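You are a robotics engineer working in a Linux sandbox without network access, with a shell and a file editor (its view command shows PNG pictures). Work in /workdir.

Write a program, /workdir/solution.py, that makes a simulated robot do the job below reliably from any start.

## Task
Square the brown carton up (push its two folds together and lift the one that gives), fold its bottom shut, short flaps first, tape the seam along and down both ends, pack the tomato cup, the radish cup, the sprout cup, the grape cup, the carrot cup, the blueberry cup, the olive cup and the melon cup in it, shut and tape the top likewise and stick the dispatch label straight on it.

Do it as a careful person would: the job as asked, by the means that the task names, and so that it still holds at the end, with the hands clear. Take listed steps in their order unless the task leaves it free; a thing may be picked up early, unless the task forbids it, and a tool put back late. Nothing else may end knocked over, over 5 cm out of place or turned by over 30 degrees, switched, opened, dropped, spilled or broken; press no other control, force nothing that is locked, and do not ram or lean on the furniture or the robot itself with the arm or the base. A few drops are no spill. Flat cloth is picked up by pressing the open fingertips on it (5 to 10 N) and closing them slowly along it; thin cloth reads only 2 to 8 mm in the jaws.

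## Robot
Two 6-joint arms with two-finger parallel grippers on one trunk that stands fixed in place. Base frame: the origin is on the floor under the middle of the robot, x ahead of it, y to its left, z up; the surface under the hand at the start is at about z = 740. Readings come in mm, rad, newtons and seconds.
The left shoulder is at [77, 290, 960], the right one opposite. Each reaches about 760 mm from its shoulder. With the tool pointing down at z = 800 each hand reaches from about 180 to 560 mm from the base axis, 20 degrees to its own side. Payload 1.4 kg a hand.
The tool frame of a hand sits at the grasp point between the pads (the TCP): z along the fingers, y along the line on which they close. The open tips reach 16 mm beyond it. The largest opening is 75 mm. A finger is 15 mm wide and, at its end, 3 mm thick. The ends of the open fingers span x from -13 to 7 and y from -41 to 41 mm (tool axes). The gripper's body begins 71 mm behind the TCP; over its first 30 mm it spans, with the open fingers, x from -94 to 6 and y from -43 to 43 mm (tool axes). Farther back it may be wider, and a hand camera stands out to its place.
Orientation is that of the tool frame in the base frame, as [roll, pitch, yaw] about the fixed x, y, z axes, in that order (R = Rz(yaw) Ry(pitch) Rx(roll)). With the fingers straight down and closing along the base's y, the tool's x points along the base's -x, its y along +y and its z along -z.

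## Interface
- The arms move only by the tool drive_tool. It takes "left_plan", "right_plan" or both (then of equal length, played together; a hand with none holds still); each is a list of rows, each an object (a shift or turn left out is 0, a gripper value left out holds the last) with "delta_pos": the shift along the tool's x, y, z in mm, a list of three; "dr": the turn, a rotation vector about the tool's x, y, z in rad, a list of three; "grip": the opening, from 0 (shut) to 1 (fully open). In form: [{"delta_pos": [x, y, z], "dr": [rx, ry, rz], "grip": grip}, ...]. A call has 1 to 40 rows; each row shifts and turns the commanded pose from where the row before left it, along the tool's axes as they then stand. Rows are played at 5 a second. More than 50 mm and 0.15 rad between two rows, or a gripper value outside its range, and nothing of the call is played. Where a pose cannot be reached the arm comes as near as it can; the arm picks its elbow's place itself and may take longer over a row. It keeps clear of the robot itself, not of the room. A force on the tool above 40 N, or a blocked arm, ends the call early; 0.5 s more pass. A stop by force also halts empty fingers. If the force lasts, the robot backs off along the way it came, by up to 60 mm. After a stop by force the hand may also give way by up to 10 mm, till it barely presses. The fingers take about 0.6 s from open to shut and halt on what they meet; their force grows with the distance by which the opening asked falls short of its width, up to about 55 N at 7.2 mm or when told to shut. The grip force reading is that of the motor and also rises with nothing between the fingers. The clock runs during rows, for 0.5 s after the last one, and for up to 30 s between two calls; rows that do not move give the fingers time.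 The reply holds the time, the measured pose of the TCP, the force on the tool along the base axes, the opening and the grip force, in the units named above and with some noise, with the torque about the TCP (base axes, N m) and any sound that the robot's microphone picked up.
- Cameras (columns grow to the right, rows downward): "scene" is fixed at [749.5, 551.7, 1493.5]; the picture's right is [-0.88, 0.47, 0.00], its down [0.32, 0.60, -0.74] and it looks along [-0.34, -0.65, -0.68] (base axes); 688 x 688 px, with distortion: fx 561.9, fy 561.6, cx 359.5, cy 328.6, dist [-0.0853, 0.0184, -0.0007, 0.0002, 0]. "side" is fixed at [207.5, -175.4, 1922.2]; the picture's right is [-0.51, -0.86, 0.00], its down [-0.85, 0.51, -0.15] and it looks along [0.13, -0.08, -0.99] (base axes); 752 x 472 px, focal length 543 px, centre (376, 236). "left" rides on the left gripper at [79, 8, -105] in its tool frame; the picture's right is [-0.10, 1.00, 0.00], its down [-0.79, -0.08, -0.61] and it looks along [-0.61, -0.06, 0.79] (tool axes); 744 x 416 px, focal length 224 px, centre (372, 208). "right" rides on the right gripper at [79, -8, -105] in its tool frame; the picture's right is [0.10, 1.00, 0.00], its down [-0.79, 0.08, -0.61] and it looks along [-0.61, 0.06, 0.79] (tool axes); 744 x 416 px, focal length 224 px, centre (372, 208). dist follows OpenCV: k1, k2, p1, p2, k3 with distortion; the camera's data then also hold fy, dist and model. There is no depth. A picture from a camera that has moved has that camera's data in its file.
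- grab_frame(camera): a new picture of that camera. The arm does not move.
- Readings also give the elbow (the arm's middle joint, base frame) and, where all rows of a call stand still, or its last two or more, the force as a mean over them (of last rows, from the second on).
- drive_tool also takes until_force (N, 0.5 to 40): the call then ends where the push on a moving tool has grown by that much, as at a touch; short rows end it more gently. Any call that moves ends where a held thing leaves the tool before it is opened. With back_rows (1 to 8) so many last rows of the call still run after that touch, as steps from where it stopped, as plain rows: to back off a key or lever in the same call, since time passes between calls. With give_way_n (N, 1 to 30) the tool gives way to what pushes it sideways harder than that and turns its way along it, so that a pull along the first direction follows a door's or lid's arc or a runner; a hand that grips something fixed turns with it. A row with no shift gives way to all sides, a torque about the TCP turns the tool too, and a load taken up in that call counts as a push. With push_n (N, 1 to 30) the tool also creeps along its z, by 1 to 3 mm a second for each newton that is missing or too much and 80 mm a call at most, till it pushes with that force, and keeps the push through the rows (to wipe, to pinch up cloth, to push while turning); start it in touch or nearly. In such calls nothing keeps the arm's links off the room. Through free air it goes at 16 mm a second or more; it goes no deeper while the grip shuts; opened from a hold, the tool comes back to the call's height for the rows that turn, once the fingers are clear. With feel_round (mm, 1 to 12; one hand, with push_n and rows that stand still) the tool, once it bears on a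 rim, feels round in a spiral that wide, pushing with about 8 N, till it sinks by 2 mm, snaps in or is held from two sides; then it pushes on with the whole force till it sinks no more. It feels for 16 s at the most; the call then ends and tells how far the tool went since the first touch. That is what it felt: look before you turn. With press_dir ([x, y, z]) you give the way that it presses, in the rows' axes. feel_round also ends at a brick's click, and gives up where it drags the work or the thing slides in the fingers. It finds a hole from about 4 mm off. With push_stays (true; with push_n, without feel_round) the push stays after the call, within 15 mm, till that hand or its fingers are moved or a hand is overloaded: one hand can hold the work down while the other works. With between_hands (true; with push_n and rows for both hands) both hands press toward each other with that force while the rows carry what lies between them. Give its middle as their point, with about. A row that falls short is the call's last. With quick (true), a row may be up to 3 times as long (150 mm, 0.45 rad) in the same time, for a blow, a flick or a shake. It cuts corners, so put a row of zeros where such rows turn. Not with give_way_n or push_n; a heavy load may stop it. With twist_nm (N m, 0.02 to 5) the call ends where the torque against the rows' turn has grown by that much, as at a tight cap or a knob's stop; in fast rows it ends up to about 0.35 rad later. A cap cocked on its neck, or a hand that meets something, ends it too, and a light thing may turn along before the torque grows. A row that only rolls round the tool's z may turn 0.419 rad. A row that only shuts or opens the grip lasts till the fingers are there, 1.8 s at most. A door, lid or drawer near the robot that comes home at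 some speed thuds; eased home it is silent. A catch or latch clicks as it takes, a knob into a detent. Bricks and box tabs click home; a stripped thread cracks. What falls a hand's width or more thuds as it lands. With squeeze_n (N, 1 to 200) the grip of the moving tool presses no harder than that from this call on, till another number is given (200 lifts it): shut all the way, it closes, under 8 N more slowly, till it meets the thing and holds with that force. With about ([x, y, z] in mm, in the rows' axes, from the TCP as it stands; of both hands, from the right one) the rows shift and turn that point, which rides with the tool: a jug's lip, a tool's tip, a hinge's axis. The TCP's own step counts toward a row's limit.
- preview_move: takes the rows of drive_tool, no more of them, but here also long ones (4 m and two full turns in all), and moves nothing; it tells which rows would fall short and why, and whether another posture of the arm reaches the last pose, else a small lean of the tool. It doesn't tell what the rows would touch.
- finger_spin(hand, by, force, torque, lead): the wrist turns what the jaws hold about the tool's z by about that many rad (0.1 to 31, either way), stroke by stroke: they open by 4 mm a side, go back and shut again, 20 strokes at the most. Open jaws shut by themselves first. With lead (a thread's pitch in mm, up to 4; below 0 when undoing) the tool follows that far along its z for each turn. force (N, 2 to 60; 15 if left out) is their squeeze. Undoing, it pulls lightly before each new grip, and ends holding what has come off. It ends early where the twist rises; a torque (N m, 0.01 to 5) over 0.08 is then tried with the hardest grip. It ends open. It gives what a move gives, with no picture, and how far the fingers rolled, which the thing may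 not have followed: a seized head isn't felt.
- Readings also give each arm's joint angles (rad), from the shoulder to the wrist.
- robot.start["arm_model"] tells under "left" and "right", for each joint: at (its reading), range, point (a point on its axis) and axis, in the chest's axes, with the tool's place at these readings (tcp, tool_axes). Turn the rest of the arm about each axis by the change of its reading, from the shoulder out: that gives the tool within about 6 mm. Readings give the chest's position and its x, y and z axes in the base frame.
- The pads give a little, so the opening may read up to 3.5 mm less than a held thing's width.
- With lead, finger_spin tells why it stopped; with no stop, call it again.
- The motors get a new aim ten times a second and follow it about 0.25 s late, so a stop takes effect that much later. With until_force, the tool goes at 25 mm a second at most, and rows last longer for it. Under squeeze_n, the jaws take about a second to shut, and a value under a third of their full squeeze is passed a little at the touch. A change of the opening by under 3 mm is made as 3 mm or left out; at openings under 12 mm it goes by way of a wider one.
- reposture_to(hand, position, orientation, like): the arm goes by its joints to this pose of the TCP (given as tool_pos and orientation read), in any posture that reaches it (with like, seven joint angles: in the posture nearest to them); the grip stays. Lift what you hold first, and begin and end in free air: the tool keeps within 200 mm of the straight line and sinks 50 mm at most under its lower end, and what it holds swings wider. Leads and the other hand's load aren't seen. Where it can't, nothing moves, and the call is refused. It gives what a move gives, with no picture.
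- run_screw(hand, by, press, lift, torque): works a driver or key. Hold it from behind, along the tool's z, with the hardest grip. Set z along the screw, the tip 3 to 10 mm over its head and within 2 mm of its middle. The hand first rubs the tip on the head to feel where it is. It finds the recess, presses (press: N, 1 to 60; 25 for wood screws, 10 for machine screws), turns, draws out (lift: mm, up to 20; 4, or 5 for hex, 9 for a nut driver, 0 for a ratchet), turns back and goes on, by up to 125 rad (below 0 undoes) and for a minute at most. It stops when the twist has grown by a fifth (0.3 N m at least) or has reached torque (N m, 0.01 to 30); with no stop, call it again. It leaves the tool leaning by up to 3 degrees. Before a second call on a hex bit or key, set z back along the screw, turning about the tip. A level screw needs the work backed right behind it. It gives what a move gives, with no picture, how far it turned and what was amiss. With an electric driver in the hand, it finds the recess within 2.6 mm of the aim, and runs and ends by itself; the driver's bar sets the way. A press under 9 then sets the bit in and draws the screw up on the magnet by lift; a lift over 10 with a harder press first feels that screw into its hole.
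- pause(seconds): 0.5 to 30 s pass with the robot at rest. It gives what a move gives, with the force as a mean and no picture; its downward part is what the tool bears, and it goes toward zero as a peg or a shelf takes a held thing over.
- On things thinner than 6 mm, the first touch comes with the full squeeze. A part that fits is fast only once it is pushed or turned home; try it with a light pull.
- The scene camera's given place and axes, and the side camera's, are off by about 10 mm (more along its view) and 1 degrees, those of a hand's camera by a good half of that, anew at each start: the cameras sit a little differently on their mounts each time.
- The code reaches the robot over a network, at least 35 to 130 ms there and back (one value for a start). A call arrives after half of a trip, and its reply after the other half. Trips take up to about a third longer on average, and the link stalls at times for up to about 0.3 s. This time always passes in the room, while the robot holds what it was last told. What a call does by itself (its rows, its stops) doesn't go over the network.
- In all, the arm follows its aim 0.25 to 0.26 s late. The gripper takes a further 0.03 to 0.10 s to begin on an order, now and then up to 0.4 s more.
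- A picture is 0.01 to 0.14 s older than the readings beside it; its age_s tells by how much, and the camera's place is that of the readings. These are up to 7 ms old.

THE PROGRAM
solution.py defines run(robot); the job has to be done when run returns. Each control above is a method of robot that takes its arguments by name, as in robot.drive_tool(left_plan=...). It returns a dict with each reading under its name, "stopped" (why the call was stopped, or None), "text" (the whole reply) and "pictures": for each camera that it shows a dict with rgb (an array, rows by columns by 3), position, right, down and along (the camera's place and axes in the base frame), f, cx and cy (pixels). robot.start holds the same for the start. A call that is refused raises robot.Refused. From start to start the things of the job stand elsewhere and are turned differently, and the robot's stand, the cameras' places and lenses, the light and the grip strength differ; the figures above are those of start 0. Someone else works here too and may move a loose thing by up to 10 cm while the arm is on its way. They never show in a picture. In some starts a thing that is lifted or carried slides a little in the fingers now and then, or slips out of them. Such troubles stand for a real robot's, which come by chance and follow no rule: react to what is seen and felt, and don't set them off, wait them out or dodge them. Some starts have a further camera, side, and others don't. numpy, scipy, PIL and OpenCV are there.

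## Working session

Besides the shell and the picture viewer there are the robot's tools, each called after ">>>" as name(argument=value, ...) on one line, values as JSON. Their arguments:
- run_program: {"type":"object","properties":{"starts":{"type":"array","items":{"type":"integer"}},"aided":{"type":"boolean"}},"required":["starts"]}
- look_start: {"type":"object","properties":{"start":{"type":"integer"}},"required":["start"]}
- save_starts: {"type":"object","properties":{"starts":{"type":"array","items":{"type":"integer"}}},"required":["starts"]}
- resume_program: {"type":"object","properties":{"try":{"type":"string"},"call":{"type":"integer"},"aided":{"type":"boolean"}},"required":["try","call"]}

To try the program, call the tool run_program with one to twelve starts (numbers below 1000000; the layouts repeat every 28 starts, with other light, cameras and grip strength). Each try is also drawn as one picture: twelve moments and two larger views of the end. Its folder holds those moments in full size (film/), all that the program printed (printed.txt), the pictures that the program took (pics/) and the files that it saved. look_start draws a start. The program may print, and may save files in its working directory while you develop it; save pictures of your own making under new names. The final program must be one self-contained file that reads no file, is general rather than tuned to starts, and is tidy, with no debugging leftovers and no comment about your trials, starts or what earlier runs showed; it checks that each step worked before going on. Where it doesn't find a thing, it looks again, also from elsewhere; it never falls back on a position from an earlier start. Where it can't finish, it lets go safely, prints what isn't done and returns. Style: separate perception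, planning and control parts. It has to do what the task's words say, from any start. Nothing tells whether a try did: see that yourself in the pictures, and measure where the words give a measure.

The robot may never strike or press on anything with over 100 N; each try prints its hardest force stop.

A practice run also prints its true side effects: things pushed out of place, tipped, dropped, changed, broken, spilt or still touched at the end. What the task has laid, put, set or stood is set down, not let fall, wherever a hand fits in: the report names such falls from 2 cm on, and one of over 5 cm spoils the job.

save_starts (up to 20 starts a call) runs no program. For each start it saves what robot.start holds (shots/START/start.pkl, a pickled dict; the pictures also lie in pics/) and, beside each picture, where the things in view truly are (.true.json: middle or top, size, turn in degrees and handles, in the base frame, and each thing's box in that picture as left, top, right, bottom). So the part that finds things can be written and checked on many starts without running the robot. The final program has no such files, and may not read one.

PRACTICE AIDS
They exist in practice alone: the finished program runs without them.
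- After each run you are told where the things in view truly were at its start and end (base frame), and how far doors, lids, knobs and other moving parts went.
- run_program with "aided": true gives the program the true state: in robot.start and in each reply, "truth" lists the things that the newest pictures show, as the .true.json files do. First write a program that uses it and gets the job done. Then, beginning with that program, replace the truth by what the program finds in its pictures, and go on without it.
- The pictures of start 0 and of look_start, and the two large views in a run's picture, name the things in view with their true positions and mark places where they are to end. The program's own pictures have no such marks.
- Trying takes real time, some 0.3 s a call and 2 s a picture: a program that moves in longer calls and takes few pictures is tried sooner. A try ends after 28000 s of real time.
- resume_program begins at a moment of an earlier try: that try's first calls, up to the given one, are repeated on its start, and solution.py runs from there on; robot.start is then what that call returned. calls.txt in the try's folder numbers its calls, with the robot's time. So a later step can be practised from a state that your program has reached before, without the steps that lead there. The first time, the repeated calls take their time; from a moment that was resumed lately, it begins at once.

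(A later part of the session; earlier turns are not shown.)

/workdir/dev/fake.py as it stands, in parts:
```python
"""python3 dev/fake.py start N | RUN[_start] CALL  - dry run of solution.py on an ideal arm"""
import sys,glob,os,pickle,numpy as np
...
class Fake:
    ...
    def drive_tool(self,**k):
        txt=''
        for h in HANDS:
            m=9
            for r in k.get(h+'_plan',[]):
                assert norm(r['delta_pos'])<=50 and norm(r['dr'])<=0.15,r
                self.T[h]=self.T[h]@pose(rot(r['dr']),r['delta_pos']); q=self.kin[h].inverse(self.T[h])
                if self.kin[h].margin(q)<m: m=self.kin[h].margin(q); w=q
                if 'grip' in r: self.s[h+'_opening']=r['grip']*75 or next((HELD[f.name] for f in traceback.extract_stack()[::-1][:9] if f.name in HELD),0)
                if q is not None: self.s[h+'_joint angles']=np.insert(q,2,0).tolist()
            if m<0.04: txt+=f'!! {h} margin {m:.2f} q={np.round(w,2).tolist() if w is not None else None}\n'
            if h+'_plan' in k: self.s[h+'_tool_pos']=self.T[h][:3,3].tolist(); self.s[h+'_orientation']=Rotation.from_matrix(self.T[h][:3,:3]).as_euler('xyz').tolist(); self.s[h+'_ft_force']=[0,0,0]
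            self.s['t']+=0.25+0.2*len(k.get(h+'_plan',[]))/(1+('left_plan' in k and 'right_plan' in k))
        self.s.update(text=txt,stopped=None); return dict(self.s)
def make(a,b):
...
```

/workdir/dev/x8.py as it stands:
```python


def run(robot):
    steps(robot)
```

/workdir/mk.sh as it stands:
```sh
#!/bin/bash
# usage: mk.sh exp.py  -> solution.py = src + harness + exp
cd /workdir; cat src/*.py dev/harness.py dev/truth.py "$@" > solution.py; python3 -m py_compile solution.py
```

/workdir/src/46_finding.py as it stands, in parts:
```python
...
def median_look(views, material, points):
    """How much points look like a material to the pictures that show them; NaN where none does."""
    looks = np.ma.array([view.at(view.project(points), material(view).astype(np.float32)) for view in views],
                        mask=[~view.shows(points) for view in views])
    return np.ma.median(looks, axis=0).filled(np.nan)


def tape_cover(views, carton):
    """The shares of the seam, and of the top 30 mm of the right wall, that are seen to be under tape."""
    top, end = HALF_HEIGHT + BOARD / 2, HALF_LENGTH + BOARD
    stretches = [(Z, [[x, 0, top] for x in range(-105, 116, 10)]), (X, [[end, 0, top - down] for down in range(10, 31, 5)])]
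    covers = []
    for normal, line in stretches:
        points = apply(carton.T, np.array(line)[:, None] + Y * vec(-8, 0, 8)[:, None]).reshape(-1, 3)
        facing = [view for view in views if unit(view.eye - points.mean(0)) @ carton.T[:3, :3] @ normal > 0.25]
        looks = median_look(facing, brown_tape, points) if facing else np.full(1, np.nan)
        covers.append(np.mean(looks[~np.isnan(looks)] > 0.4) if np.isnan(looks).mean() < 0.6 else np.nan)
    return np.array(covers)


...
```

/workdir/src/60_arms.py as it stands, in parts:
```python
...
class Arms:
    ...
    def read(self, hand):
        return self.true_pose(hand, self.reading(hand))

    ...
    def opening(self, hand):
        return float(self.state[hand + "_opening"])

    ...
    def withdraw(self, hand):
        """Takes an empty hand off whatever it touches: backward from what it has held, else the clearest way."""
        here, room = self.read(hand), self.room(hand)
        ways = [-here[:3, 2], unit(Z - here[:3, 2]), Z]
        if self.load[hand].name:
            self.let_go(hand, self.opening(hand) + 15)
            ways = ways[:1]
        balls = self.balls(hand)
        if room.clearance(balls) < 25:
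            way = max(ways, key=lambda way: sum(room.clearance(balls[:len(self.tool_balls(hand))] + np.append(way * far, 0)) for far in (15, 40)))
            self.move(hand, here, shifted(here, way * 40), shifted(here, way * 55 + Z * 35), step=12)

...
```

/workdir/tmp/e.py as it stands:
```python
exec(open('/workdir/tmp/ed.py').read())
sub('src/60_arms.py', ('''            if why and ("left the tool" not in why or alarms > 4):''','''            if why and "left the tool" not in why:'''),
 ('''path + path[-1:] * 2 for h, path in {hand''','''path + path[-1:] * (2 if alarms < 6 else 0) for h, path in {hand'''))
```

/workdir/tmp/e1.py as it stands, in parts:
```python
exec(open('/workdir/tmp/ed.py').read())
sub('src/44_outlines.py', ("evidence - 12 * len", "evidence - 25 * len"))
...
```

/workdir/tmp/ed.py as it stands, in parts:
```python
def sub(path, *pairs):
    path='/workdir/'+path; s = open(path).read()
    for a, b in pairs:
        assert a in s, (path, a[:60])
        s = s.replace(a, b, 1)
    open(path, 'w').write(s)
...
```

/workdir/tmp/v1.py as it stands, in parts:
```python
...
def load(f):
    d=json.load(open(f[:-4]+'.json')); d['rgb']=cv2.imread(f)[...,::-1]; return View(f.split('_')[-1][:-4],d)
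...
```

```bash
cd /workdir && cat src/74_carton_work.py && grep -n "median_look" src/*.py
```

```text
# ================================================= control: shaping the carton

class Folding:
    """Squares the carton up, turns it, and folds its flaps."""

    def __init__(self, arms, eyes):
        self.arms, self.eyes, self.world = arms, eyes, arms.world

    def squeeze(self, plan, stations, step):
        """Takes both tips through the stations, pushing toward each other."""
        for *tips, force, downward in stations:
            pushes = plan.along * force - Z * downward, -plan.along * force
            self.arms.both([[self.arms.kin[hand].loaded(T, push, apply(T, TIP)) for hand, T, push in zip(HANDS, tips, pushes)]], step=step)

    def come_beside_folds(self, plan):
        arms, before = self.arms, self.world.carton
        for hand, T in zip(HANDS, plan.beside_folds(90)):
            arms.travel(hand, T, grip=0)
        if self.eyes.fit([*map(arms.look, HANDS), *self.eyes.fixed_views()]) and gap(before.T, self.world.carton.T)[0] > 10:
            raise Trouble("the carton has been moved")
        arms.both([plan.beside_folds(22)])
        for hand, T in zip(HANDS, plan.beside_folds(22)):
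            arms.settle(hand, T)
        arms.both([[shifted(arms.aim[hand], -Z * 22) for hand in HANDS]], step=10)

    def fetch(self, stages):
        self.come_beside_folds(stages[0])
        for stage in stages:
            self.squeeze(stage, [stage.pinch()], 6)
        self.arms.both([stages[-1].beside_folds(height) for height in (3, 25, 90)], step=12)
        self.world.carton = stages[-1].carton(2)

    def pop(self, plan):
        arms = self.arms

        def span():
            return gap(*map(arms.read, HANDS))[0]

        self.come_beside_folds(plan)
        self.squeeze(plan, [plan.pinch()], 5)
        flat_span = span()
        for force in (28, 31, 33):
            self.squeeze(plan, plan.pop(force), 5)
            self.squeeze(plan, [plan.rise(30, 12)], 12)
            if span() < flat_span - 9.5:
                break
        else:
            self.squeeze(plan, [plan.pinch()], 8)
            raise Trouble("the carton's fold does not give")
        self.squeeze(plan, [plan.rise(*key) for key in ((45, 10), (60, 9), (75, 8), (90, 7), (105, 6))], 12)
        self.squeeze(plan, [plan.rise(skew, 0) for skew in (80, 55, 30)], 14)
        off = shifted(arms.aim["right"], plan.along * 40)
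        arms.move("right", off, shifted(off, plan.along * 10 + Z * 50))
        self.world.carton = plan.carton(42, plan.slide)

    def bend_past_square(self, plan):
        """With the left tip as a stop, raises the right wall; then presses the tube over from above."""
        arms, kin, along = self.arms, self.arms.kin["right"], plan.along
        start = self.world.carton.skew

        def lean_on(touch, ahead, downward):
            T, place = touch
            arms.move("right", kin.loaded(T, -along * ahead - Z * downward, place), step=10)

        arms.travel("left", plan.tip(-25, 60, 40), grip=0)
        arms.move("left", plan.tip(-12, 14, 40), step=15)
        arms.settle("left", plan.tip(-12, 14, 40))
        arms.move("left", shifted(arms.aim["left"], along * 10 - Z * 2))
        arms.travel("right", shifted(plan.finger_on_wall(start, 170, 50)[0], along * 40 + Z * 30), grip=FULL_OPENING)
        arms.move("right", plan.finger_on_wall(start, 145, 50)[0], step=15)
        for skew, radius in ((55, 130), (70, 135), (85, 140), (101, 140)):
            lean_on(plan.finger_on_wall(max(skew, start), radius, 48), 3, 0)
        lean_on(plan.cradle(101), 2, 7)
        arms.move("left", plan.tip(-30, 20, 40), plan.tip(-60, 90, 40), plan.tip(-190, 200, 20))
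        for skew, force in ((113, 7), (126, 5), (135, 3)):
            lean_on(plan.cradle(skew), 1.5, force)
        arms.pause(8)
        last = plan.cradle(85)[0]
        arms.move("right", *[plan.cradle(skew)[0] for skew in (125, 110, 95)],
                  *[shifted(last, (Z + along) * off) for off in (30, 70)], step=15)
        self.world.carton = plan.carton(86)

    def stand_up(self, goal):
        """Takes the lying carton by its uppermost flap and stands it at the goal."""
        arms, carton = self.arms, self.world.carton
        plans = {hand: plan_stand_up(arms.kin[hand], hand, carton, self.room_round_carton(), goal) for hand in HANDS}
        hand = min(HANDS, key=lambda hand: plans[hand][0])
        poses = plans[hand][1]
        arms.park(OTHER[hand])
        arms.travel(hand, backed(poses[0], 60), grip=55)
        arms.move(hand, poses[0], step=12)
        arms.grip(hand, 0, 2, squeeze_n=200)
        if not 1.2 < arms.opening(hand) < 6:
            raise Trouble("the carton's flap is not in the fingers")
        arms.load[hand] = FLAP_LOAD
        arms.move(hand, *poses[1:], step=15, swing=0.08)
        arms.let_go(hand, 50)
        self.world.carton = carton.but(goal).set_down()
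        arms.move(hand, backed(poses[-1], 55), step=15)

    def room_round_carton(self):
        return Room(self.world.groups()).without(*self.world.carton.groups())

    def come_to(self, touches):
        for hand, touch in zip(HANDS, touches):
            self.arms.travel(hand, touch.off(25), grip=0)
        self.arms.both([[touch.off(8) for touch in touches]], step=12)

    def come_off(self, touches):
        self.arms.both([[touch.off(distance) for touch in touches] for distance in (3, 25)], step=10)

    def lay_down(self, goal):
        """Takes the standing carton between both hands' shut tips, and lays it on its far wall."""
        arms, carton = self.arms, self.world.carton
        stations = plan_lay_down(arms.kin, carton, self.room_round_carton(), goal)
        pressed = [[touch.pressing(arms.kin[hand], 6) for hand, touch in zip(HANDS, touches)] for touches in stations]
        self.come_to(stations[0])
        arms.both(pressed[:1], step=4)
        arms.both(pressed[1:], step=6)
        self.come_off(stations[-1])
        self.world.carton = carton.but(goal).set_down().turned_over()

    def steer(self, goal):
        """Pushes the standing carton over the table, toward the goal."""
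        carton = self.world.carton
        goal, spots = next_shove(carton, goal)
        stations = plan_steering(self.arms.kin, carton, self.room_round_carton(), goal, spots)
        self.come_to(stations[0])
        self.press_through(stations, 1.2, 3)
        self.come_off(stations[-1])
        self.world.carton = carton.but(goal).set_down()

    def slide(self, goal):
        """Draws the open carton over the table by its short flaps."""
        arms, carton = self.arms, self.world.carton
        moved = carton.but(goal).set_down()
        first, last = ([short_flap_grip(c, hand) for hand in HANDS] for c in (carton, moved))
        for hand, T in zip(HANDS, first):
            arms.travel(hand, shifted(T, Z * 65), grip=45)
        arms.both([first], step=15)
        arms.both([first] * 2, grips=dict.fromkeys(HANDS, 0), squeeze_n=200)
        if not all(1.2 < arms.opening(hand) < 6 for hand in HANDS):
            raise Trouble("the carton's flaps are not in the fingers")
        arms.both([last], step=10)
        arms.both([last] * 2, grips=dict.fromkeys(HANDS, 40))
        self.world.carton = moved
        arms.both([[shifted(T, Z * 65) for T in last]])

    def press_through(self, stations, force, within):
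        """Leads both hands through their touches, each pushing as hard as it takes to keep up."""
        arms, forces = self.arms, dict.fromkeys(HANDS, force)
        for k, touches in enumerate(stations):
            for _ in range(4):
                arms.both([[touch.pressing(arms.kin[hand], forces[hand] * (1 if k else 0.5)) for hand, touch in zip(HANDS, touches)]],
                          step=8, swing=0.08, grips={hand: touch.opening for hand, touch in zip(HANDS, touches)})
                lags = [0.0]
                for hand, touch in zip(HANDS, touches if k else []):
                    point = apply(inv(touch.T), touch.place)
                    lags.append((touch.place - apply(arms.read(hand), point)) @ touch.push)
                    give = (apply(touch.pressing(arms.kin[hand], 1), point) - touch.place) @ touch.push
                    forces[hand] = float(np.clip(forces[hand] + 0.7 * lags[-1] / (give + 0.4), 0.4 * force, 10))
                if max(lags) < within:
                    break
            if max(lags) > 24:
                raise Trouble("the carton does not give way")

    def hook_short_flaps(self, last):
        arms, carton = self.arms, self.world.carton
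        for hand in HANDS:
            arms.travel(hand, hook(carton, hand, 0, 30, 70).T, grip=56)
        self.press_through([[hook(carton, hand, angle) for hand in HANDS] for angle in (*range(0, last, 15), last)], 5, 5)

    def crease_short_flaps(self, angle):
        """Bends both short flaps in, and holds them till they have taken the bend."""
        arms, carton, rest = self.arms, self.world.carton, 0.6 * angle
        self.hook_short_flaps(angle)
        arms.pause(12)
        arms.both([[hook(carton, hand, a).T for hand in HANDS] for a in np.linspace(angle, rest, 5)[1:]], step=15)
        arms.both([[shifted(hook(carton, hand, rest).T, Z * up - carton.T[:3, 0] * SIDE[hand] * out) for hand in HANDS]
                   for up, out in ((30, 10), (90, 70))])
        self.world.carton = carton.but(left=rest, right=rest, skew=90)

    def lock_short_flaps(self):
        """Short flaps that have sprung up would jam the long ones. So the hands hold them down, and bend the far
        flap over them."""
        arms, carton = self.arms, self.world.carton

        def lean_on(short, far, downward, inward, slack=0.0):
            touches = [straddle(carton, hand, short, far, slack) for hand in HANDS]
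            aims = [arms.kin[hand].loaded(tip.pressing(arms.kin[hand], downward), edge.push * inward, edge.place)
                    for hand, (tip, edge) in zip(HANDS, touches)]
            arms.both([aims], step=6, swing=0.05, grips=dict.fromkeys(HANDS, touches[0][0].opening))

        bent = float(np.clip(carton.upper["far"], 0, 40))
        start = [straddle(carton, hand, 52, bent, 30)[0].T for hand in HANDS]
        for hand, T in zip(HANDS, start):
            arms.travel(hand, backed(T, 75), grip=FULL_OPENING)
        arms.both([start], step=12)
        for short, force in ((75, 3), (98, 9)):
            lean_on(short, bent, force, 0, 30)
        for far in (2, 10, 18, 26, 34, 42, 48):
            lean_on(98, max(far, bent), 9, min(3.2, 1 + far / 15))
        self.world.carton = carton.but(left=90, right=90, far=46)

    def crease_far_flap(self):
        """The right hand takes the far flap over from both, and creases it."""
        arms, carton, kin = self.arms, self.world.carton, self.arms.kin["right"]

        def leave(hand, far):
            touch = straddle(carton, hand, 88, far, 14)[0]
            arms.move(hand, touch.T, step=8, grip=touch.opening)
            arms.move(hand, backed(touch.T, 100), step=14)

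        leave("right", 46)
        first = far_hook(carton, 46)
        arms.travel("right", shifted(first.T, Z * 45), grip=first.opening)
        arms.move("right", first.off(10), step=12)
        arms.settle("right", first.off(10))
        for angle, force in ((46, 5), (52, 9), (54, 9)):
            arms.move("right", far_hook(carton, angle).pressing(kin, force), step=6)
        leave("left", 46)
        for angle, force in ((60, 9), (75, 9), (88, 10)):
            arms.move("right", far_hook(carton, angle).pressing(kin, force), step=8)
        arms.pause(6)
        arms.move("right", *[far_hook(carton, angle).T for angle in (80, 65, 50)], shifted(far_hook(carton, 50).T, Z * 60), step=12)
        self.world.carton = carton.but(far=50)

    def hold_long_flaps(self):
        arms, carton = self.arms, self.world.carton
        angle, slope, force = LONG_FLAP_KEYS["far"][-1]
        arms.move("left", shifted(flat_press(carton, "far", angle, slope).pressing(arms.kin["left"], force), -Z * 10), step=5, swing=0.05)
        self.world.carton = carton.but(near=90, far=90)

    def hold_again(self):
        angle, slope, _ = LONG_FLAP_KEYS["far"][-1]
        self.arms.travel("left", flat_press(self.world.carton, "far", angle, slope, 40).T, grip=34)
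        self.hold_long_flaps()

    def press_long_flap(self, side):
        arms, carton, keys = self.arms, self.world.carton, LONG_FLAP_KEYS[side]
        arms.travel("left", flat_press(carton, side, 0, keys[0][1], 30).T, grip=34)
        for angle, slope, force in keys:
            touch = flat_press(carton, side, angle, slope, 8 if angle < 40 else 0)
            arms.move("left", touch.pressing(arms.kin["left"], force), step=8, swing=0.08)

    def shut_long_flaps(self):
        """Creases the near flap, folds the far one, and stays with the left hand on both."""
        arms, carton = self.arms, self.world.carton
        self.press_long_flap("near")
        arms.pause(6)
        arms.move("left", *[flat_press(carton, "near", *key).T for key in ((78, -4), (60, 0), (50, 3, 15), (50, 3, 70))], step=12)
        self.world.carton = carton.but(near=50)
        self.press_long_flap("far")
        self.hold_long_flaps()
src/46_finding.py:122:def median_look(views, material, points):
src/46_finding.py:137:        looks = median_look(facing, brown_tape, points) if facing else np.full(1, np.nan)
```

```bash
cd /workdir && cat src/70_eyes.py src/72_handling.py
```

```text
# ======================================================== control: looking

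UNSEEN = [box(pose(None, [880, 0, 860]), [260, 900, 150])]
OVERVIEWS = {"left": [(430, 250), (520, 0), (330, 480), (680, 300)], "right": [(430, -450), (520, -150), (330, -650), (620, -500)]}


class Eyes:
    """Takes the cameras to where they see a thing, and keeps the world up to date."""

    def __init__(self, arms):
        self.arms, self.world, self.views, self.hub = arms, arms.world, [], None

    def fixed_views(self):
        return [view for view in map(self.arms.look, ("scene", "side")) if view]

    def hand_view(self, hand, points, eye):
        arms = self.arms
        for seed in (1, 2):
            try:
                arms.travel(hand, plan_view(arms.kin[hand], hand, arms.room(hand), arms.tool_balls(hand), points, eye,
                                            arms.joints(hand), seed))
                break
            except Slip:
                raise
            except Trouble:
                continue
        return arms.look(hand)

    def view_from(self, hand, points, way, distance):
        """A picture from a direction whose y counts toward the hand's own side."""
        return self.hand_view(hand, points, np.mean(points, axis=0) + unit(vec(*way) * vec(1, SIDE[hand], 1)) * distance)

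    def overview(self, hand, spot):
        self.arms.park(OTHER[hand])
        return self.view_from(hand, [vec(*spot, TABLE) + heading(way) * 130 for way in range(0, 360, 90)], (-0.25, 0.1, 1), 400)

    def calibrate(self):
        """Each hand looks at the lids in many postures."""
        arms, calibration = self.arms, self.arms.calibration
        for hand in HANDS:
            arms.park(OTHER[hand])
            done = []
            for count, main in ((3, True), (6, True), (3, False)):
                self.world.cups = {name: p - Z * CUP_HEIGHT for name, p in calibration.lids.items()}
                lids = np.array(list(calibration.lids.values()))
                grouped = np.linalg.norm(lids - np.median(lids, axis=0), axis=1) < 450
                lids = lids[grouped if main else ~grouped & (lids[:, 1] * SIDE[hand] > 0)]
                stops = len(lids) and plan_survey(arms.kin[hand], hand, arms.room(hand), arms.tool_balls(hand), lids, count, done, len(done))
                while stops:
                    done.append(stops.pop(int(np.argmin(np.linalg.norm(np.array(stops) - arms.joints(hand), axis=1)))))
                    with contextlib.suppress(Trouble):
                        arms.travel(hand, arms.kin[hand].forward(done[-1]))
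                    calibration.add(arms.look(hand))
                calibration.solve()
                arms.recalibrated()

    def take_stock(self):
        """Finds the things in all pictures so far. Gives the names of those that are missing."""
        world, calibration = self.world, self.arms.calibration
        calibration.refine()
        self.arms.recalibrated()
        views = calibration.views
        world.cups = {name: p - Z * CUP_HEIGHT for name, p in calibration.lids.items()}
        world.carton, world.gun = find_flat_carton(views), find_gun(views)
        if world.carton is not None:
            world.table = find_table(views, world.carton)
            world.label, world.leaflet = find_label(views, world.table), find_leaflet(views, world.table) or UNSEEN
        things = {"carton": world.carton, "tape gun": world.gun, "label": world.label}
        return [name for name in things if things[name] is None] + [name + " cup" for name in LID_COLOURS if name not in world.cups]

    def survey(self):
        arms, calibration = self.arms, self.arms.calibration
        self.world.leaflet = UNSEEN
        for hand in HANDS:
            arms.park(hand)
        for view in self.fixed_views():
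            calibration.add(view)
        for hand in HANDS:
            for spot in OVERVIEWS[hand][:2]:
                calibration.add(self.overview(hand, spot))
        if len(calibration.lids) < 3:
            raise Trouble("the cups are not to be seen")
        self.calibrate()
        if self.take_stock():
            for hand in HANDS:
                for spot in OVERVIEWS[hand][2:]:
                    calibration.add(self.overview(hand, spot))
            missing = self.take_stock()
            if missing:
                raise Trouble("not found: " + ", ".join(missing))

    def note_cups(self, view, *names):
        """Takes from a picture the places of the named cups on the table, and of others that have been moved."""
        world, found = self.world, find_lids(view)
        unseen = [foot for name, foot in world.cups.items() if name not in found and name not in world.fallen]
        found = {name: lid for name, lid in found.items() if all(norm(flat(lid - foot)) > 20 for foot in unseen)}
        for name, lid in found.items():
            standing = name in world.cups and name not in world.packed and name not in world.fallen
            if name in names or (standing and norm(flat(lid - world.cups[name])) > 4 * view.doubt):
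                world.cups[name] = lid - Z * CUP_HEIGHT
        return found

    def fit(self, views, or_else=()):
        """Takes the carton from pictures; it may be as believed, or as one of the others. False if it is neither."""
        beliefs = [self.world.carton, *or_else]
        carton, share = fit_carton(views, *beliefs)
        for far, count, swings, least in ((60, 6, (0,), 0.75), (90, 4, (-35, 35), 0.6), (130, 10, (0,), 0.6), (210, 14, (0,), 0.6)):
            if share < least:
                aside = [belief.but(nudged(belief.T, [*heading(way)[:2] * far, swing]))
                         for belief in beliefs for way in np.arange(count) * 360 / count for swing in swings]
                carton, share = fit_carton(views, carton, *aside)
        if share > 0.6:
            self.world.carton = carton
        return share > 0.6

    def carton(self, *hands, or_else=()):
        """Looks at the carton with the fixed cameras and those of the named hands, if need be from a second place."""
        points = corners(self.world.carton.shapes())[::5]
        for way in ((-0.3, 0.55, 0.78), (-0.45, 0.3, 0.85)):
            self.views = [self.view_from(hand, points, way, 400) for hand in hands] + self.fixed_views()
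            for view in self.views:
                self.note_cups(view)
            if self.fit(self.views, or_else):
                return self.world.carton
        raise Trouble("the carton is not as it should be")

    def taped(self):
        """Whether the carton, just seen, has tape along its seam and down its right wall."""
        carton = self.world.carton
        wall = self.view_from("right", apply(carton.T, [[HALF_LENGTH, 0, 0], [HALF_LENGTH, 0, HALF_HEIGHT]]), (-0.3, 0.8, 0.5), 230)
        return not (tape_cover([*self.views, wall], carton) < [0.85, 0.6]).any()

    def gun(self):
        """The gun as seen from close by. If it is not near its last place, it is looked for from farther off."""
        looks, misses = (((-0.25, 0, 1), 290), ((-0.3, 0.4, 0.85), 380), ((-0.1, -0.2, 1), 450)), 0
        for _ in range(6):
            G = self.world.gun
            view = self.view_from("right", apply(G, [[-60, 0, 0], [130, 65, 20], [165, 0, 20]]), *looks[min(misses, 2)])
            found = find_gun([view] + (self.fixed_views() if misses else []), G if misses < 2 else None)
            if found is not None:
                self.world.gun = found
                if gap(found, G)[0] < (15 if misses else 120):
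                    return found
            misses = misses + 1 if found is None else 0
            if misses > 2:
                break
        raise Trouble("the tape gun is not to be seen")

    def gun_has_slid(self):
        """Whether the gun sits otherwise in the fingers than when they took it."""
        hub = hub_mask(self.arms.look("right"))
        return (hub & self.hub).sum() < 0.6 * (hub | self.hub).sum()

    def label(self):
        L = self.world.label
        for back, up in ((70, 200), (40, 300)):
            view = self.hand_view("right", corners(feeder_shapes(L)), L[:3, 3] - L[:3, 1] * back + Z * up)
            found = find_label([view], self.world.table, L)
            if found is not None:
                self.world.label = found
                return found
        raise Trouble("the label is not on its feeder")

    def stuck_label(self):
        spot = label_spot(self.world.carton)
        return find_stuck_label([self.view_from("left", corners([box(spot, [60, 80, 0])]), (-0.25, 0.3, 1), 260)], spot)

    def cup(self, hand, name):
        """Where a cup stands on the table, or None if it is not seen standing near its last place. It is looked at
        steeply, as from aside the lid of a lying cup can pass for that of a standing one."""
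        world, misses = self.world, 0
        for _ in range(4):
            lid = world.cups[name] + Z * CUP_HEIGHT
            back = unit(flat(self.arms.kin[hand].base - lid))
            eye = lid + (back * 60 + cross(back, Z) * 60 + Z * 330 if misses else back * 130 + Z * 250)
            if name not in self.note_cups(self.hand_view(hand, [lid + heading(way) * 40 for way in (0, 120, 240)], eye), name):
                misses += 1
            elif norm(flat(world.cups[name] - lid)) < 30:
                world.fallen.pop(name, None)
                return world.cups[name]
            if misses == 2:
                break
        return None

    def still_there(self, hand, name):
        """Whether a hand that hovers over a cup sees it where it was."""
        foot, view = self.world.cups[name], self.arms.look(hand)
        self.note_cups(view)
        lid = locate_lid(view, name, foot + Z * CUP_HEIGHT, 12)
        return lid is not None and norm(flat(lid - foot)) < 8 and norm(self.world.cups[name] - foot) < 5

    def fallen_cup(self, hand, name):
        """The frame of a cup that lies near its last place. Once found, it is looked at from close by."""
        def seen(way, distance, reach):
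            place = self.world.cups[name]
            view = self.view_from(hand, [place + heading(side) * max(60, reach / 2) for side in range(0, 360, 90)], way, distance)
            C = find_lying_cup(view, name, place, reach)
            if C is not None:
                self.world.left(name, C)
            return C is not None

        for way, distance, reach in (((-0.25, 0.1, 1), 340, 160), ((-0.1, 0.3, 1), 400, 260), ((-0.3, -0.2, 1), 440, 360)):
            if seen(way, distance, reach) and seen(way, 270, 40):
                return self.world.fallen[name]
        raise Trouble("the %s cup is not to be seen" % name)

    def neighbours(self, hand, name):
        """The cups round one that has fallen, nearest first. It may have hit them, so each is looked at."""
        world = self.world

        def apart(other):
            return norm(world.cups[other] - world.cups[name])

        near = [other for other in world.cups if other != name and other not in world.packed and apart(other) < 190]
        for other in near:
            if self.cup(hand, other) is None:
                self.fallen_cup(hand, other)
        return sorted(near, key=apart)

    def inside(self, aside):
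        """The left hand looks into the carton from above."""
        world, T = self.world, self.world.carton.T
        rim = apply(T, [[x, y, 60] for x in (-110, 110) for y in (-70, 70)])
        view = self.hand_view("left", rim, apply(T, [aside, 0, FLOOR + 400]))
        self.fit([view] + self.fixed_views())
        return view

    def packed_cup(self, name):
        """Where a cup stands in the carton. The places of the others are noted too."""
        world = self.world
        for aside, reach in ((0, 30), (-60, 55), (60, 80)):
            view = self.inside(aside)
            lids = {cup: locate_lid(view, cup, world.cups[cup] + Z * CUP_HEIGHT, reach if cup == name else 30) for cup in world.packed}
            world.cups.update({cup: lid - Z * CUP_HEIGHT for cup, lid in lids.items() if lid is not None})
            if lids[name] is not None:
                return world.cups[name]
        raise Trouble("the %s cup does not stand in the carton" % name)


# =============================================== control: cups and the tape gun

class Handling:
    """Takes, carries and sets down the cups and the tape gun."""

    def __init__(self, arms, eyes):
        self.arms, self.eyes, self.world = arms, eyes, arms.world
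        self.gun_grip = self.lean = None

    def hand_for(self, name):
        hand = min(HANDS, key=lambda hand: norm(flat(self.world.cups[name] - self.arms.kin[hand].base)) - 70 * SIDE[hand])
        self.arms.park(OTHER[hand])
        return hand

    def find(self, hand, name):
        """Where a cup stands. One that has fallen over is stood up first, if need be after its neighbours have made room."""
        for _ in range(7):
            foot = self.eyes.cup(hand, name)
            if foot is not None:
                return foot
            self.eyes.fallen_cup(hand, name)
            if not any(self.right_cup(hand, cup) if cup in self.world.fallen else self.give_room(cup, name)
                       for cup in [name, *self.eyes.neighbours(hand, name)]):
                break
        raise Trouble("there is no way to stand the %s cup up" % name)

    def give_room(self, name, other):
        """Moves a standing cup away from another. False if it cannot be, or need not."""
        balls = np.append(self.world.cups[other] + Z * 30, 110)[None]
        return name in cups_among(self.world, balls) and self.shift_cup(name, self.world.cups[name], balls)

    def hover(self, hand, grip):
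        self.arms.travel(hand, over(grip, 70), grip=FULL_OPENING)
        self.arms.move(hand, over(grip, 38))
        self.arms.settle(hand, over(grip, 38))

    def lift_cup(self, hand, name, C, grip, lean):
        """From where the hand hovers. False if the fingers have not met the lid."""
        arms = self.arms
        arms.move(hand, shifted(arms.aim[hand], grip[:3, 3] - over(grip, 38)[:3, 3]), step=15)
        arms.grip(hand, 0, 2, squeeze_n=12)
        if not 44 < arms.opening(hand) < 58:
            arms.grip(hand, FULL_OPENING, 2)
            arms.move(hand, over(grip, 70))
            return False
        self.world.taken(name)
        self.lean, arms.load[hand] = lean, cup_load(name, inv(C) @ grip)
        arms.move(hand, over(grip, 80), step=20)
        return True

    def take_cup(self, hand, name, head, lean):
        """False if the cup is no longer where it was seen, or has not come with the hand."""
        foot = self.world.cups[name]
        grip = cup_grip(foot, head, lean)
        self.hover(hand, grip)
        if not self.eyes.still_there(hand, name):
            self.arms.move(hand, over(grip, 70))
            if self.eyes.cup(hand, name) is None or norm(self.world.cups[name] - foot) > 5:
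                return False
            self.hover(hand, grip)
        return self.lift_cup(hand, name, pose(None, foot), grip, lean)

    def leave_cup(self, hand, name, C, grip):
        arms = self.arms
        arms.travel(hand, over(grip, 80))
        arms.move(hand, over(grip, 15), shifted(grip, -Z), step=15)
        arms.let_go(hand, FULL_OPENING)
        self.world.left(name, C)
        arms.move(hand, over(grip, 70), step=20)

    def stand_cup(self, hand, name, foot, head):
        self.leave_cup(hand, name, pose(None, foot), cup_grip(foot, head, self.lean))

    def right_cup(self, hand, name):
        """Stands a lying cup up or, where the hand cannot do that, lays it so that it can. False if there is no way."""
        kin, room, C = self.arms.kin[hand], self.arms.room(hand).without(name), self.world.fallen[name]
        spots = free_spots(self.world, kin, room, handy_spot(kin), np.zeros((0, 4)))
        righting = best_move(kin, hand, room, righting_grips(kin, hand, room, C), spots)
        value, *plan = righting if righting[0] < 1.1 else plan_lying_move(kin, hand, room, C, spots)
        if value > 1.3:
            return False
        grip = side_grip(C, plan[0])
        self.hover(hand, grip)
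        if self.lift_cup(hand, name, C, grip, plan[0]):
            if righting[0] < 1.1:
                self.stand_cup(hand, name, *plan[2:])
            else:
                self.leave_cup(hand, name, plan[1], side_grip(plan[1], plan[0]))
        return True

    def shift_cup(self, name, near, keep_out):
        """Stands a cup on a free spot of the table, close to `near` and clear of the given balls. False if there is no way."""
        arms, world, hand = self.arms, self.world, self.hand_for(name)
        for _ in range(4):
            foot = self.find(hand, name)
            room = arms.room(hand).without(name)
            value, *plan = plan_cup_move(arms.kin[hand], hand, room, foot, free_spots(world, arms.kin[hand], room, near, keep_out))
            if value > 1.3:
                break
            lean, head, spot, last = plan
            if self.take_cup(hand, name, head, lean):
                self.stand_cup(hand, name, spot, last)
                return True
        return False

    def reach_into_carton(self, hand, poses, **options):
        """Finds out on the first of the poses how far the hand is off, and makes up for it on the others."""
        arms = self.arms
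        arms.move(hand, poses[0], step=15)
        arms.settle(hand, poses[0], np.zeros(3), within=1.0)
        bias = arms.aim[hand][:3, 3] - poses[0][:3, 3]
        arms.move(hand, *[shifted(T, bias) for T in poses[1:]], **options)

    def lower_into_carton(self, hand, name, slot, way):
        arms, world = self.arms, self.world
        arms.travel(hand, way[0])
        self.reach_into_carton(hand, [*way[1:3], shifted(way[3], -Z * 2)], step=10)
        arms.let_go(hand, RELEASE)
        world.cups[name] = flat(apply(way[3], vec(-6, 0, 2))) + on_floor(world.carton, slot[0]) * Z
        world.packed.append(name)
        arms.move(hand, shifted(arms.aim[hand], Z * 38), step=15)
        arms.move(hand, way[1], step=15, grip=0)
        if len(slot) > 1:
            if nudging_hand(slot[1]) != hand:
                arms.move(hand, way[0])
            self.nudge(name, slot[1])

    def nudge(self, name, spot):
        """Slides a cup that stands in the carton to a spot by the wall."""
        arms, world, hand = self.arms, self.world, nudging_hand(spot)
        goal = on_floor(world.carton, spot)
        poses = plan_nudge(arms.kin[hand], hand, Room(world.groups()).without(name), world.cups[name], goal)
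        if gap(arms.aim[hand], poses[0])[0] > 110:
            arms.park(OTHER[hand])
            arms.travel(hand, shifted(poses[0], Z * 110), grip=0)
        self.reach_into_carton(hand, poses, step=7)
        world.cups[name] = goal
        arms.move(hand, shifted(arms.aim[hand], Z * 40))

    def pack(self, name, slot):
        """Stands a cup in a slot of the carton, if need be by way of a handier spot on the table."""
        arms, world, relays = self.arms, self.world, 0
        for _ in range(7):
            hand = self.hand_for(name)
            foot = self.find(hand, name)
            kin, room = arms.kin[hand], arms.room(hand).without(name)
            value, lean, head, way = plan_cup_into(kin, hand, room, world.carton, foot, vec(*slot[0]))
            if relays < 2 and grip_options(kin, hand, room, foot, lean)[0] > 0.8:
                if self.shift_cup(name, handy_spot(kin) - X * 40 * relays, np.zeros((0, 4))):
                    relays += 1
                elif not any(self.give_room(cup, name) for cup in self.eyes.neighbours(hand, name)):
                    relays = 2
            elif value < 1.5 and self.take_cup(hand, name, head, lean):
                return self.lower_into_carton(hand, name, slot, way)
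        raise Trouble("there is no way to pack the %s cup" % name)

    def clear(self, balls):
        """Stands fallen cups up, and moves those that stand among the balls out of the way."""
        for name in list(self.world.fallen):
            self.find(self.hand_for(name), name)
        for name in cups_among(self.world, balls):
            self.shift_cup(name, self.world.cups[name], balls)

    def put_aside(self, hand, gun_rest):
        """Sets down the cup or the gun that a hand holds."""
        arms, load = self.arms, self.arms.load[hand]
        if load.name == "tape gun":
            arms.move(hand, shifted(arms.read(hand), Z * 40), step=10)
            self.leave_gun(gun_rest, self.gun_grip)
        elif load.name in LID_COLOURS:
            room = arms.room(hand)
            spots = free_spots(self.world, arms.kin[hand], room, arms.read(hand)[:3, 3], np.zeros((0, 4)))
            _, head, k = min((*grip_options(arms.kin[hand], hand, room, spot, self.lean), k) for k, spot in enumerate(spots))
            self.stand_cup(hand, load.name, spots[k], head)

    def lift_gun(self, grip, sure):
        """False if the gun is no longer seen where it was, or the fingers have not met its handle."""
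        arms, hand = self.arms, "right"
        T = self.world.gun @ grip
        arms.travel(hand, shifted(T, Z * 110), grip=52)
        arms.move(hand, shifted(T, Z * 45))
        arms.settle(hand, shifted(T, Z * 45))
        seen = find_gun([arms.look(hand)], self.world.gun)
        if sure if seen is None else gap(seen, self.world.gun)[0] < 14:
            arms.move(hand, shifted(arms.aim[hand], -Z * 45), step=15)
            arms.grip(hand, 0, 2, squeeze_n=200)
            if 17 < arms.opening(hand) < 34:
                self.world.taken("tape gun")
                self.gun_grip, arms.load[hand] = grip, gun_load(grip)
                self.eyes.hub = hub_mask(arms.look(hand))
            else:
                arms.let_go(hand, 52)
        arms.move(hand, shifted(T, Z * 90), step=15)
        return arms.load[hand] is not NO_LOAD

    def take_gun(self, *grips, goal=None):
        """Takes the gun by the handiest of the grips, with a view to where it is to go. Gives that grip."""
        for attempt in range(7):
            before = self.world.gun
            places = [G for G in (self.eyes.gun(), goal) if G is not None]
            kin, room, sure = self.arms.kin["right"], self.arms.room("right").without("gun"), attempt and gap(before, places[0])[0] < 8
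            grip = min(grips, key=lambda grip: max(0.5, *(gun_strain(kin, room, G @ grip) for G in places)))
            try:
                if places[0][2, 2] < 0.5:
                    _, grip, tipping = plan_gun_roll(kin, self.world, room, places[0])
                    if self.lift_gun(grip, sure):
                        self.leave_gun(tipping, grip)
                elif self.lift_gun(grip, sure):
                    return grip
            except Slip as slip:
                print("Trouble:", slip)
        raise Trouble("the tape gun does not stay in the fingers")

    def leave_gun(self, G, grip):
        arms, hand, T = self.arms, "right", G @ grip
        arms.travel(hand, shifted(T, Z * 90), pace=0.6)
        arms.move(hand, shifted(T, Z * 15), T, step=15)
        arms.let_go(hand, 52)
        self.world.left("tape gun", G)
        arms.move(hand, backed(T, 70), shifted(backed(T, 70), Z * 40))
```

```bash
cd /workdir && sed -n 118,150p src/46_finding.py && cat tmp/ed.py && python3 - <<'E'
exec(open('/workdir/tmp/ed.py').read())
sub('src/46_finding.py',('def median_look(','def best_look('),('"""How much points look like a material to the pictures that show them; NaN where none does."""','"""How much points look like a material, at best, to the pictures that show them; NaN where none does."""'),('np.ma.median(looks, axis=0).filled(np.nan)','looks.max(axis=0).filled(np.nan)'),('looks = median_look(facing','looks = best_look(facing'),('looks[~np.isnan(looks)] > 0.4','looks[~np.isnan(looks)] > 0.5'))
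sub('src/60_arms.py',('        if self.load[hand].name:\n            self.let_go','        if self.load[hand].name or 1.2 < self.opening(hand) < 6:\n            self.let_go'))
sub('dev/fake.py',("self.s.update(text=txt,stopped=None)","self.s.update(text=txt+'heard: rip\\n',stopped=None)"))
E
./mk.sh dev/x8.py && ./dry.sh start 2 3
```

```text
        bearing(table[0][:3, 0]) + np.arange(-20, 21, 4))
    return [box(L @ pose(turn(Y, LEAFLET_LEAN)) @ pose(None, Z * (LEAFLET_HALF[2] - 8)), LEAFLET_HALF + 6)] if score > 0.25 else []


def median_look(views, material, points):
    """How much points look like a material to the pictures that show them; NaN where none does."""
    looks = np.ma.array([view.at(view.project(points), material(view).astype(np.float32)) for view in views],
                        mask=[~view.shows(points) for view in views])
    return np.ma.median(looks, axis=0).filled(np.nan)


def tape_cover(views, carton):
    """The shares of the seam, and of the top 30 mm of the right wall, that are seen to be under tape."""
    top, end = HALF_HEIGHT + BOARD / 2, HALF_LENGTH + BOARD
    stretches = [(Z, [[x, 0, top] for x in range(-105, 116, 10)]), (X, [[end, 0, top - down] for down in range(10, 31, 5)])]
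    covers = []
    for normal, line in stretches:
        points = apply(carton.T, np.array(line)[:, None] + Y * vec(-8, 0, 8)[:, None]).reshape(-1, 3)
        facing = [view for view in views if unit(view.eye - points.mean(0)) @ carton.T[:3, :3] @ normal > 0.25]
        looks = median_look(facing, brown_tape, points) if facing else np.full(1, np.nan)
        covers.append(np.mean(looks[~np.isnan(looks)] > 0.4) if np.isnan(looks).mean() < 0.6 else np.nan)
    return np.array(covers)


def find_stuck_label(views, spot):
    """The label on the carton's top."""
    paper = Plan(views, white_paper, spot[2, 3], *around(spot))
    top = box(spot, [170, 170, 0])
    L, score = paper.best(lambda yaw: paper.over(top, 0) * (paper.means(oblong(*LABEL_HALF), yaw, 72) - paper.means(
        oblong(*LABEL_HALF, hollow=12), yaw, 100)), bearing(spot[:3, 0]) + np.arange(-45, 46, 3))
    x, share, _ = fit_shapes([Outline(view, white_paper) for view in views], lambda x: [box(nudged(L, x), [*LABEL_HALF, 0.5])],
                          vec(8, 8, 4), (9, 5, 4))
    return nudged(L, x) if score > 0.35 and share > 0.5 else None

def sub(path, *pairs):
    path='/workdir/'+path; s = open(path).read()
    for a, b in pairs:
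        assert a in s, (path, a[:60])
        s = s.replace(a, b, 1)
    open(path, 'w').write(s)
def between(path, a, b, new):
    path='/workdir/'+path; s = open(path).read(); i = s.index(a); j = s.index(b, i) if b else len(s)
    open(path, 'w').write(s[:i] + new + s[j:])
[survey 2] [ready_gun 48] [square_up 126] [stand_up 141] [seal_bottom 320] [turn_over 349] [pack 580] [seal_top 798] [gun_back 814] [label 841] t=1420
DRY OK
```

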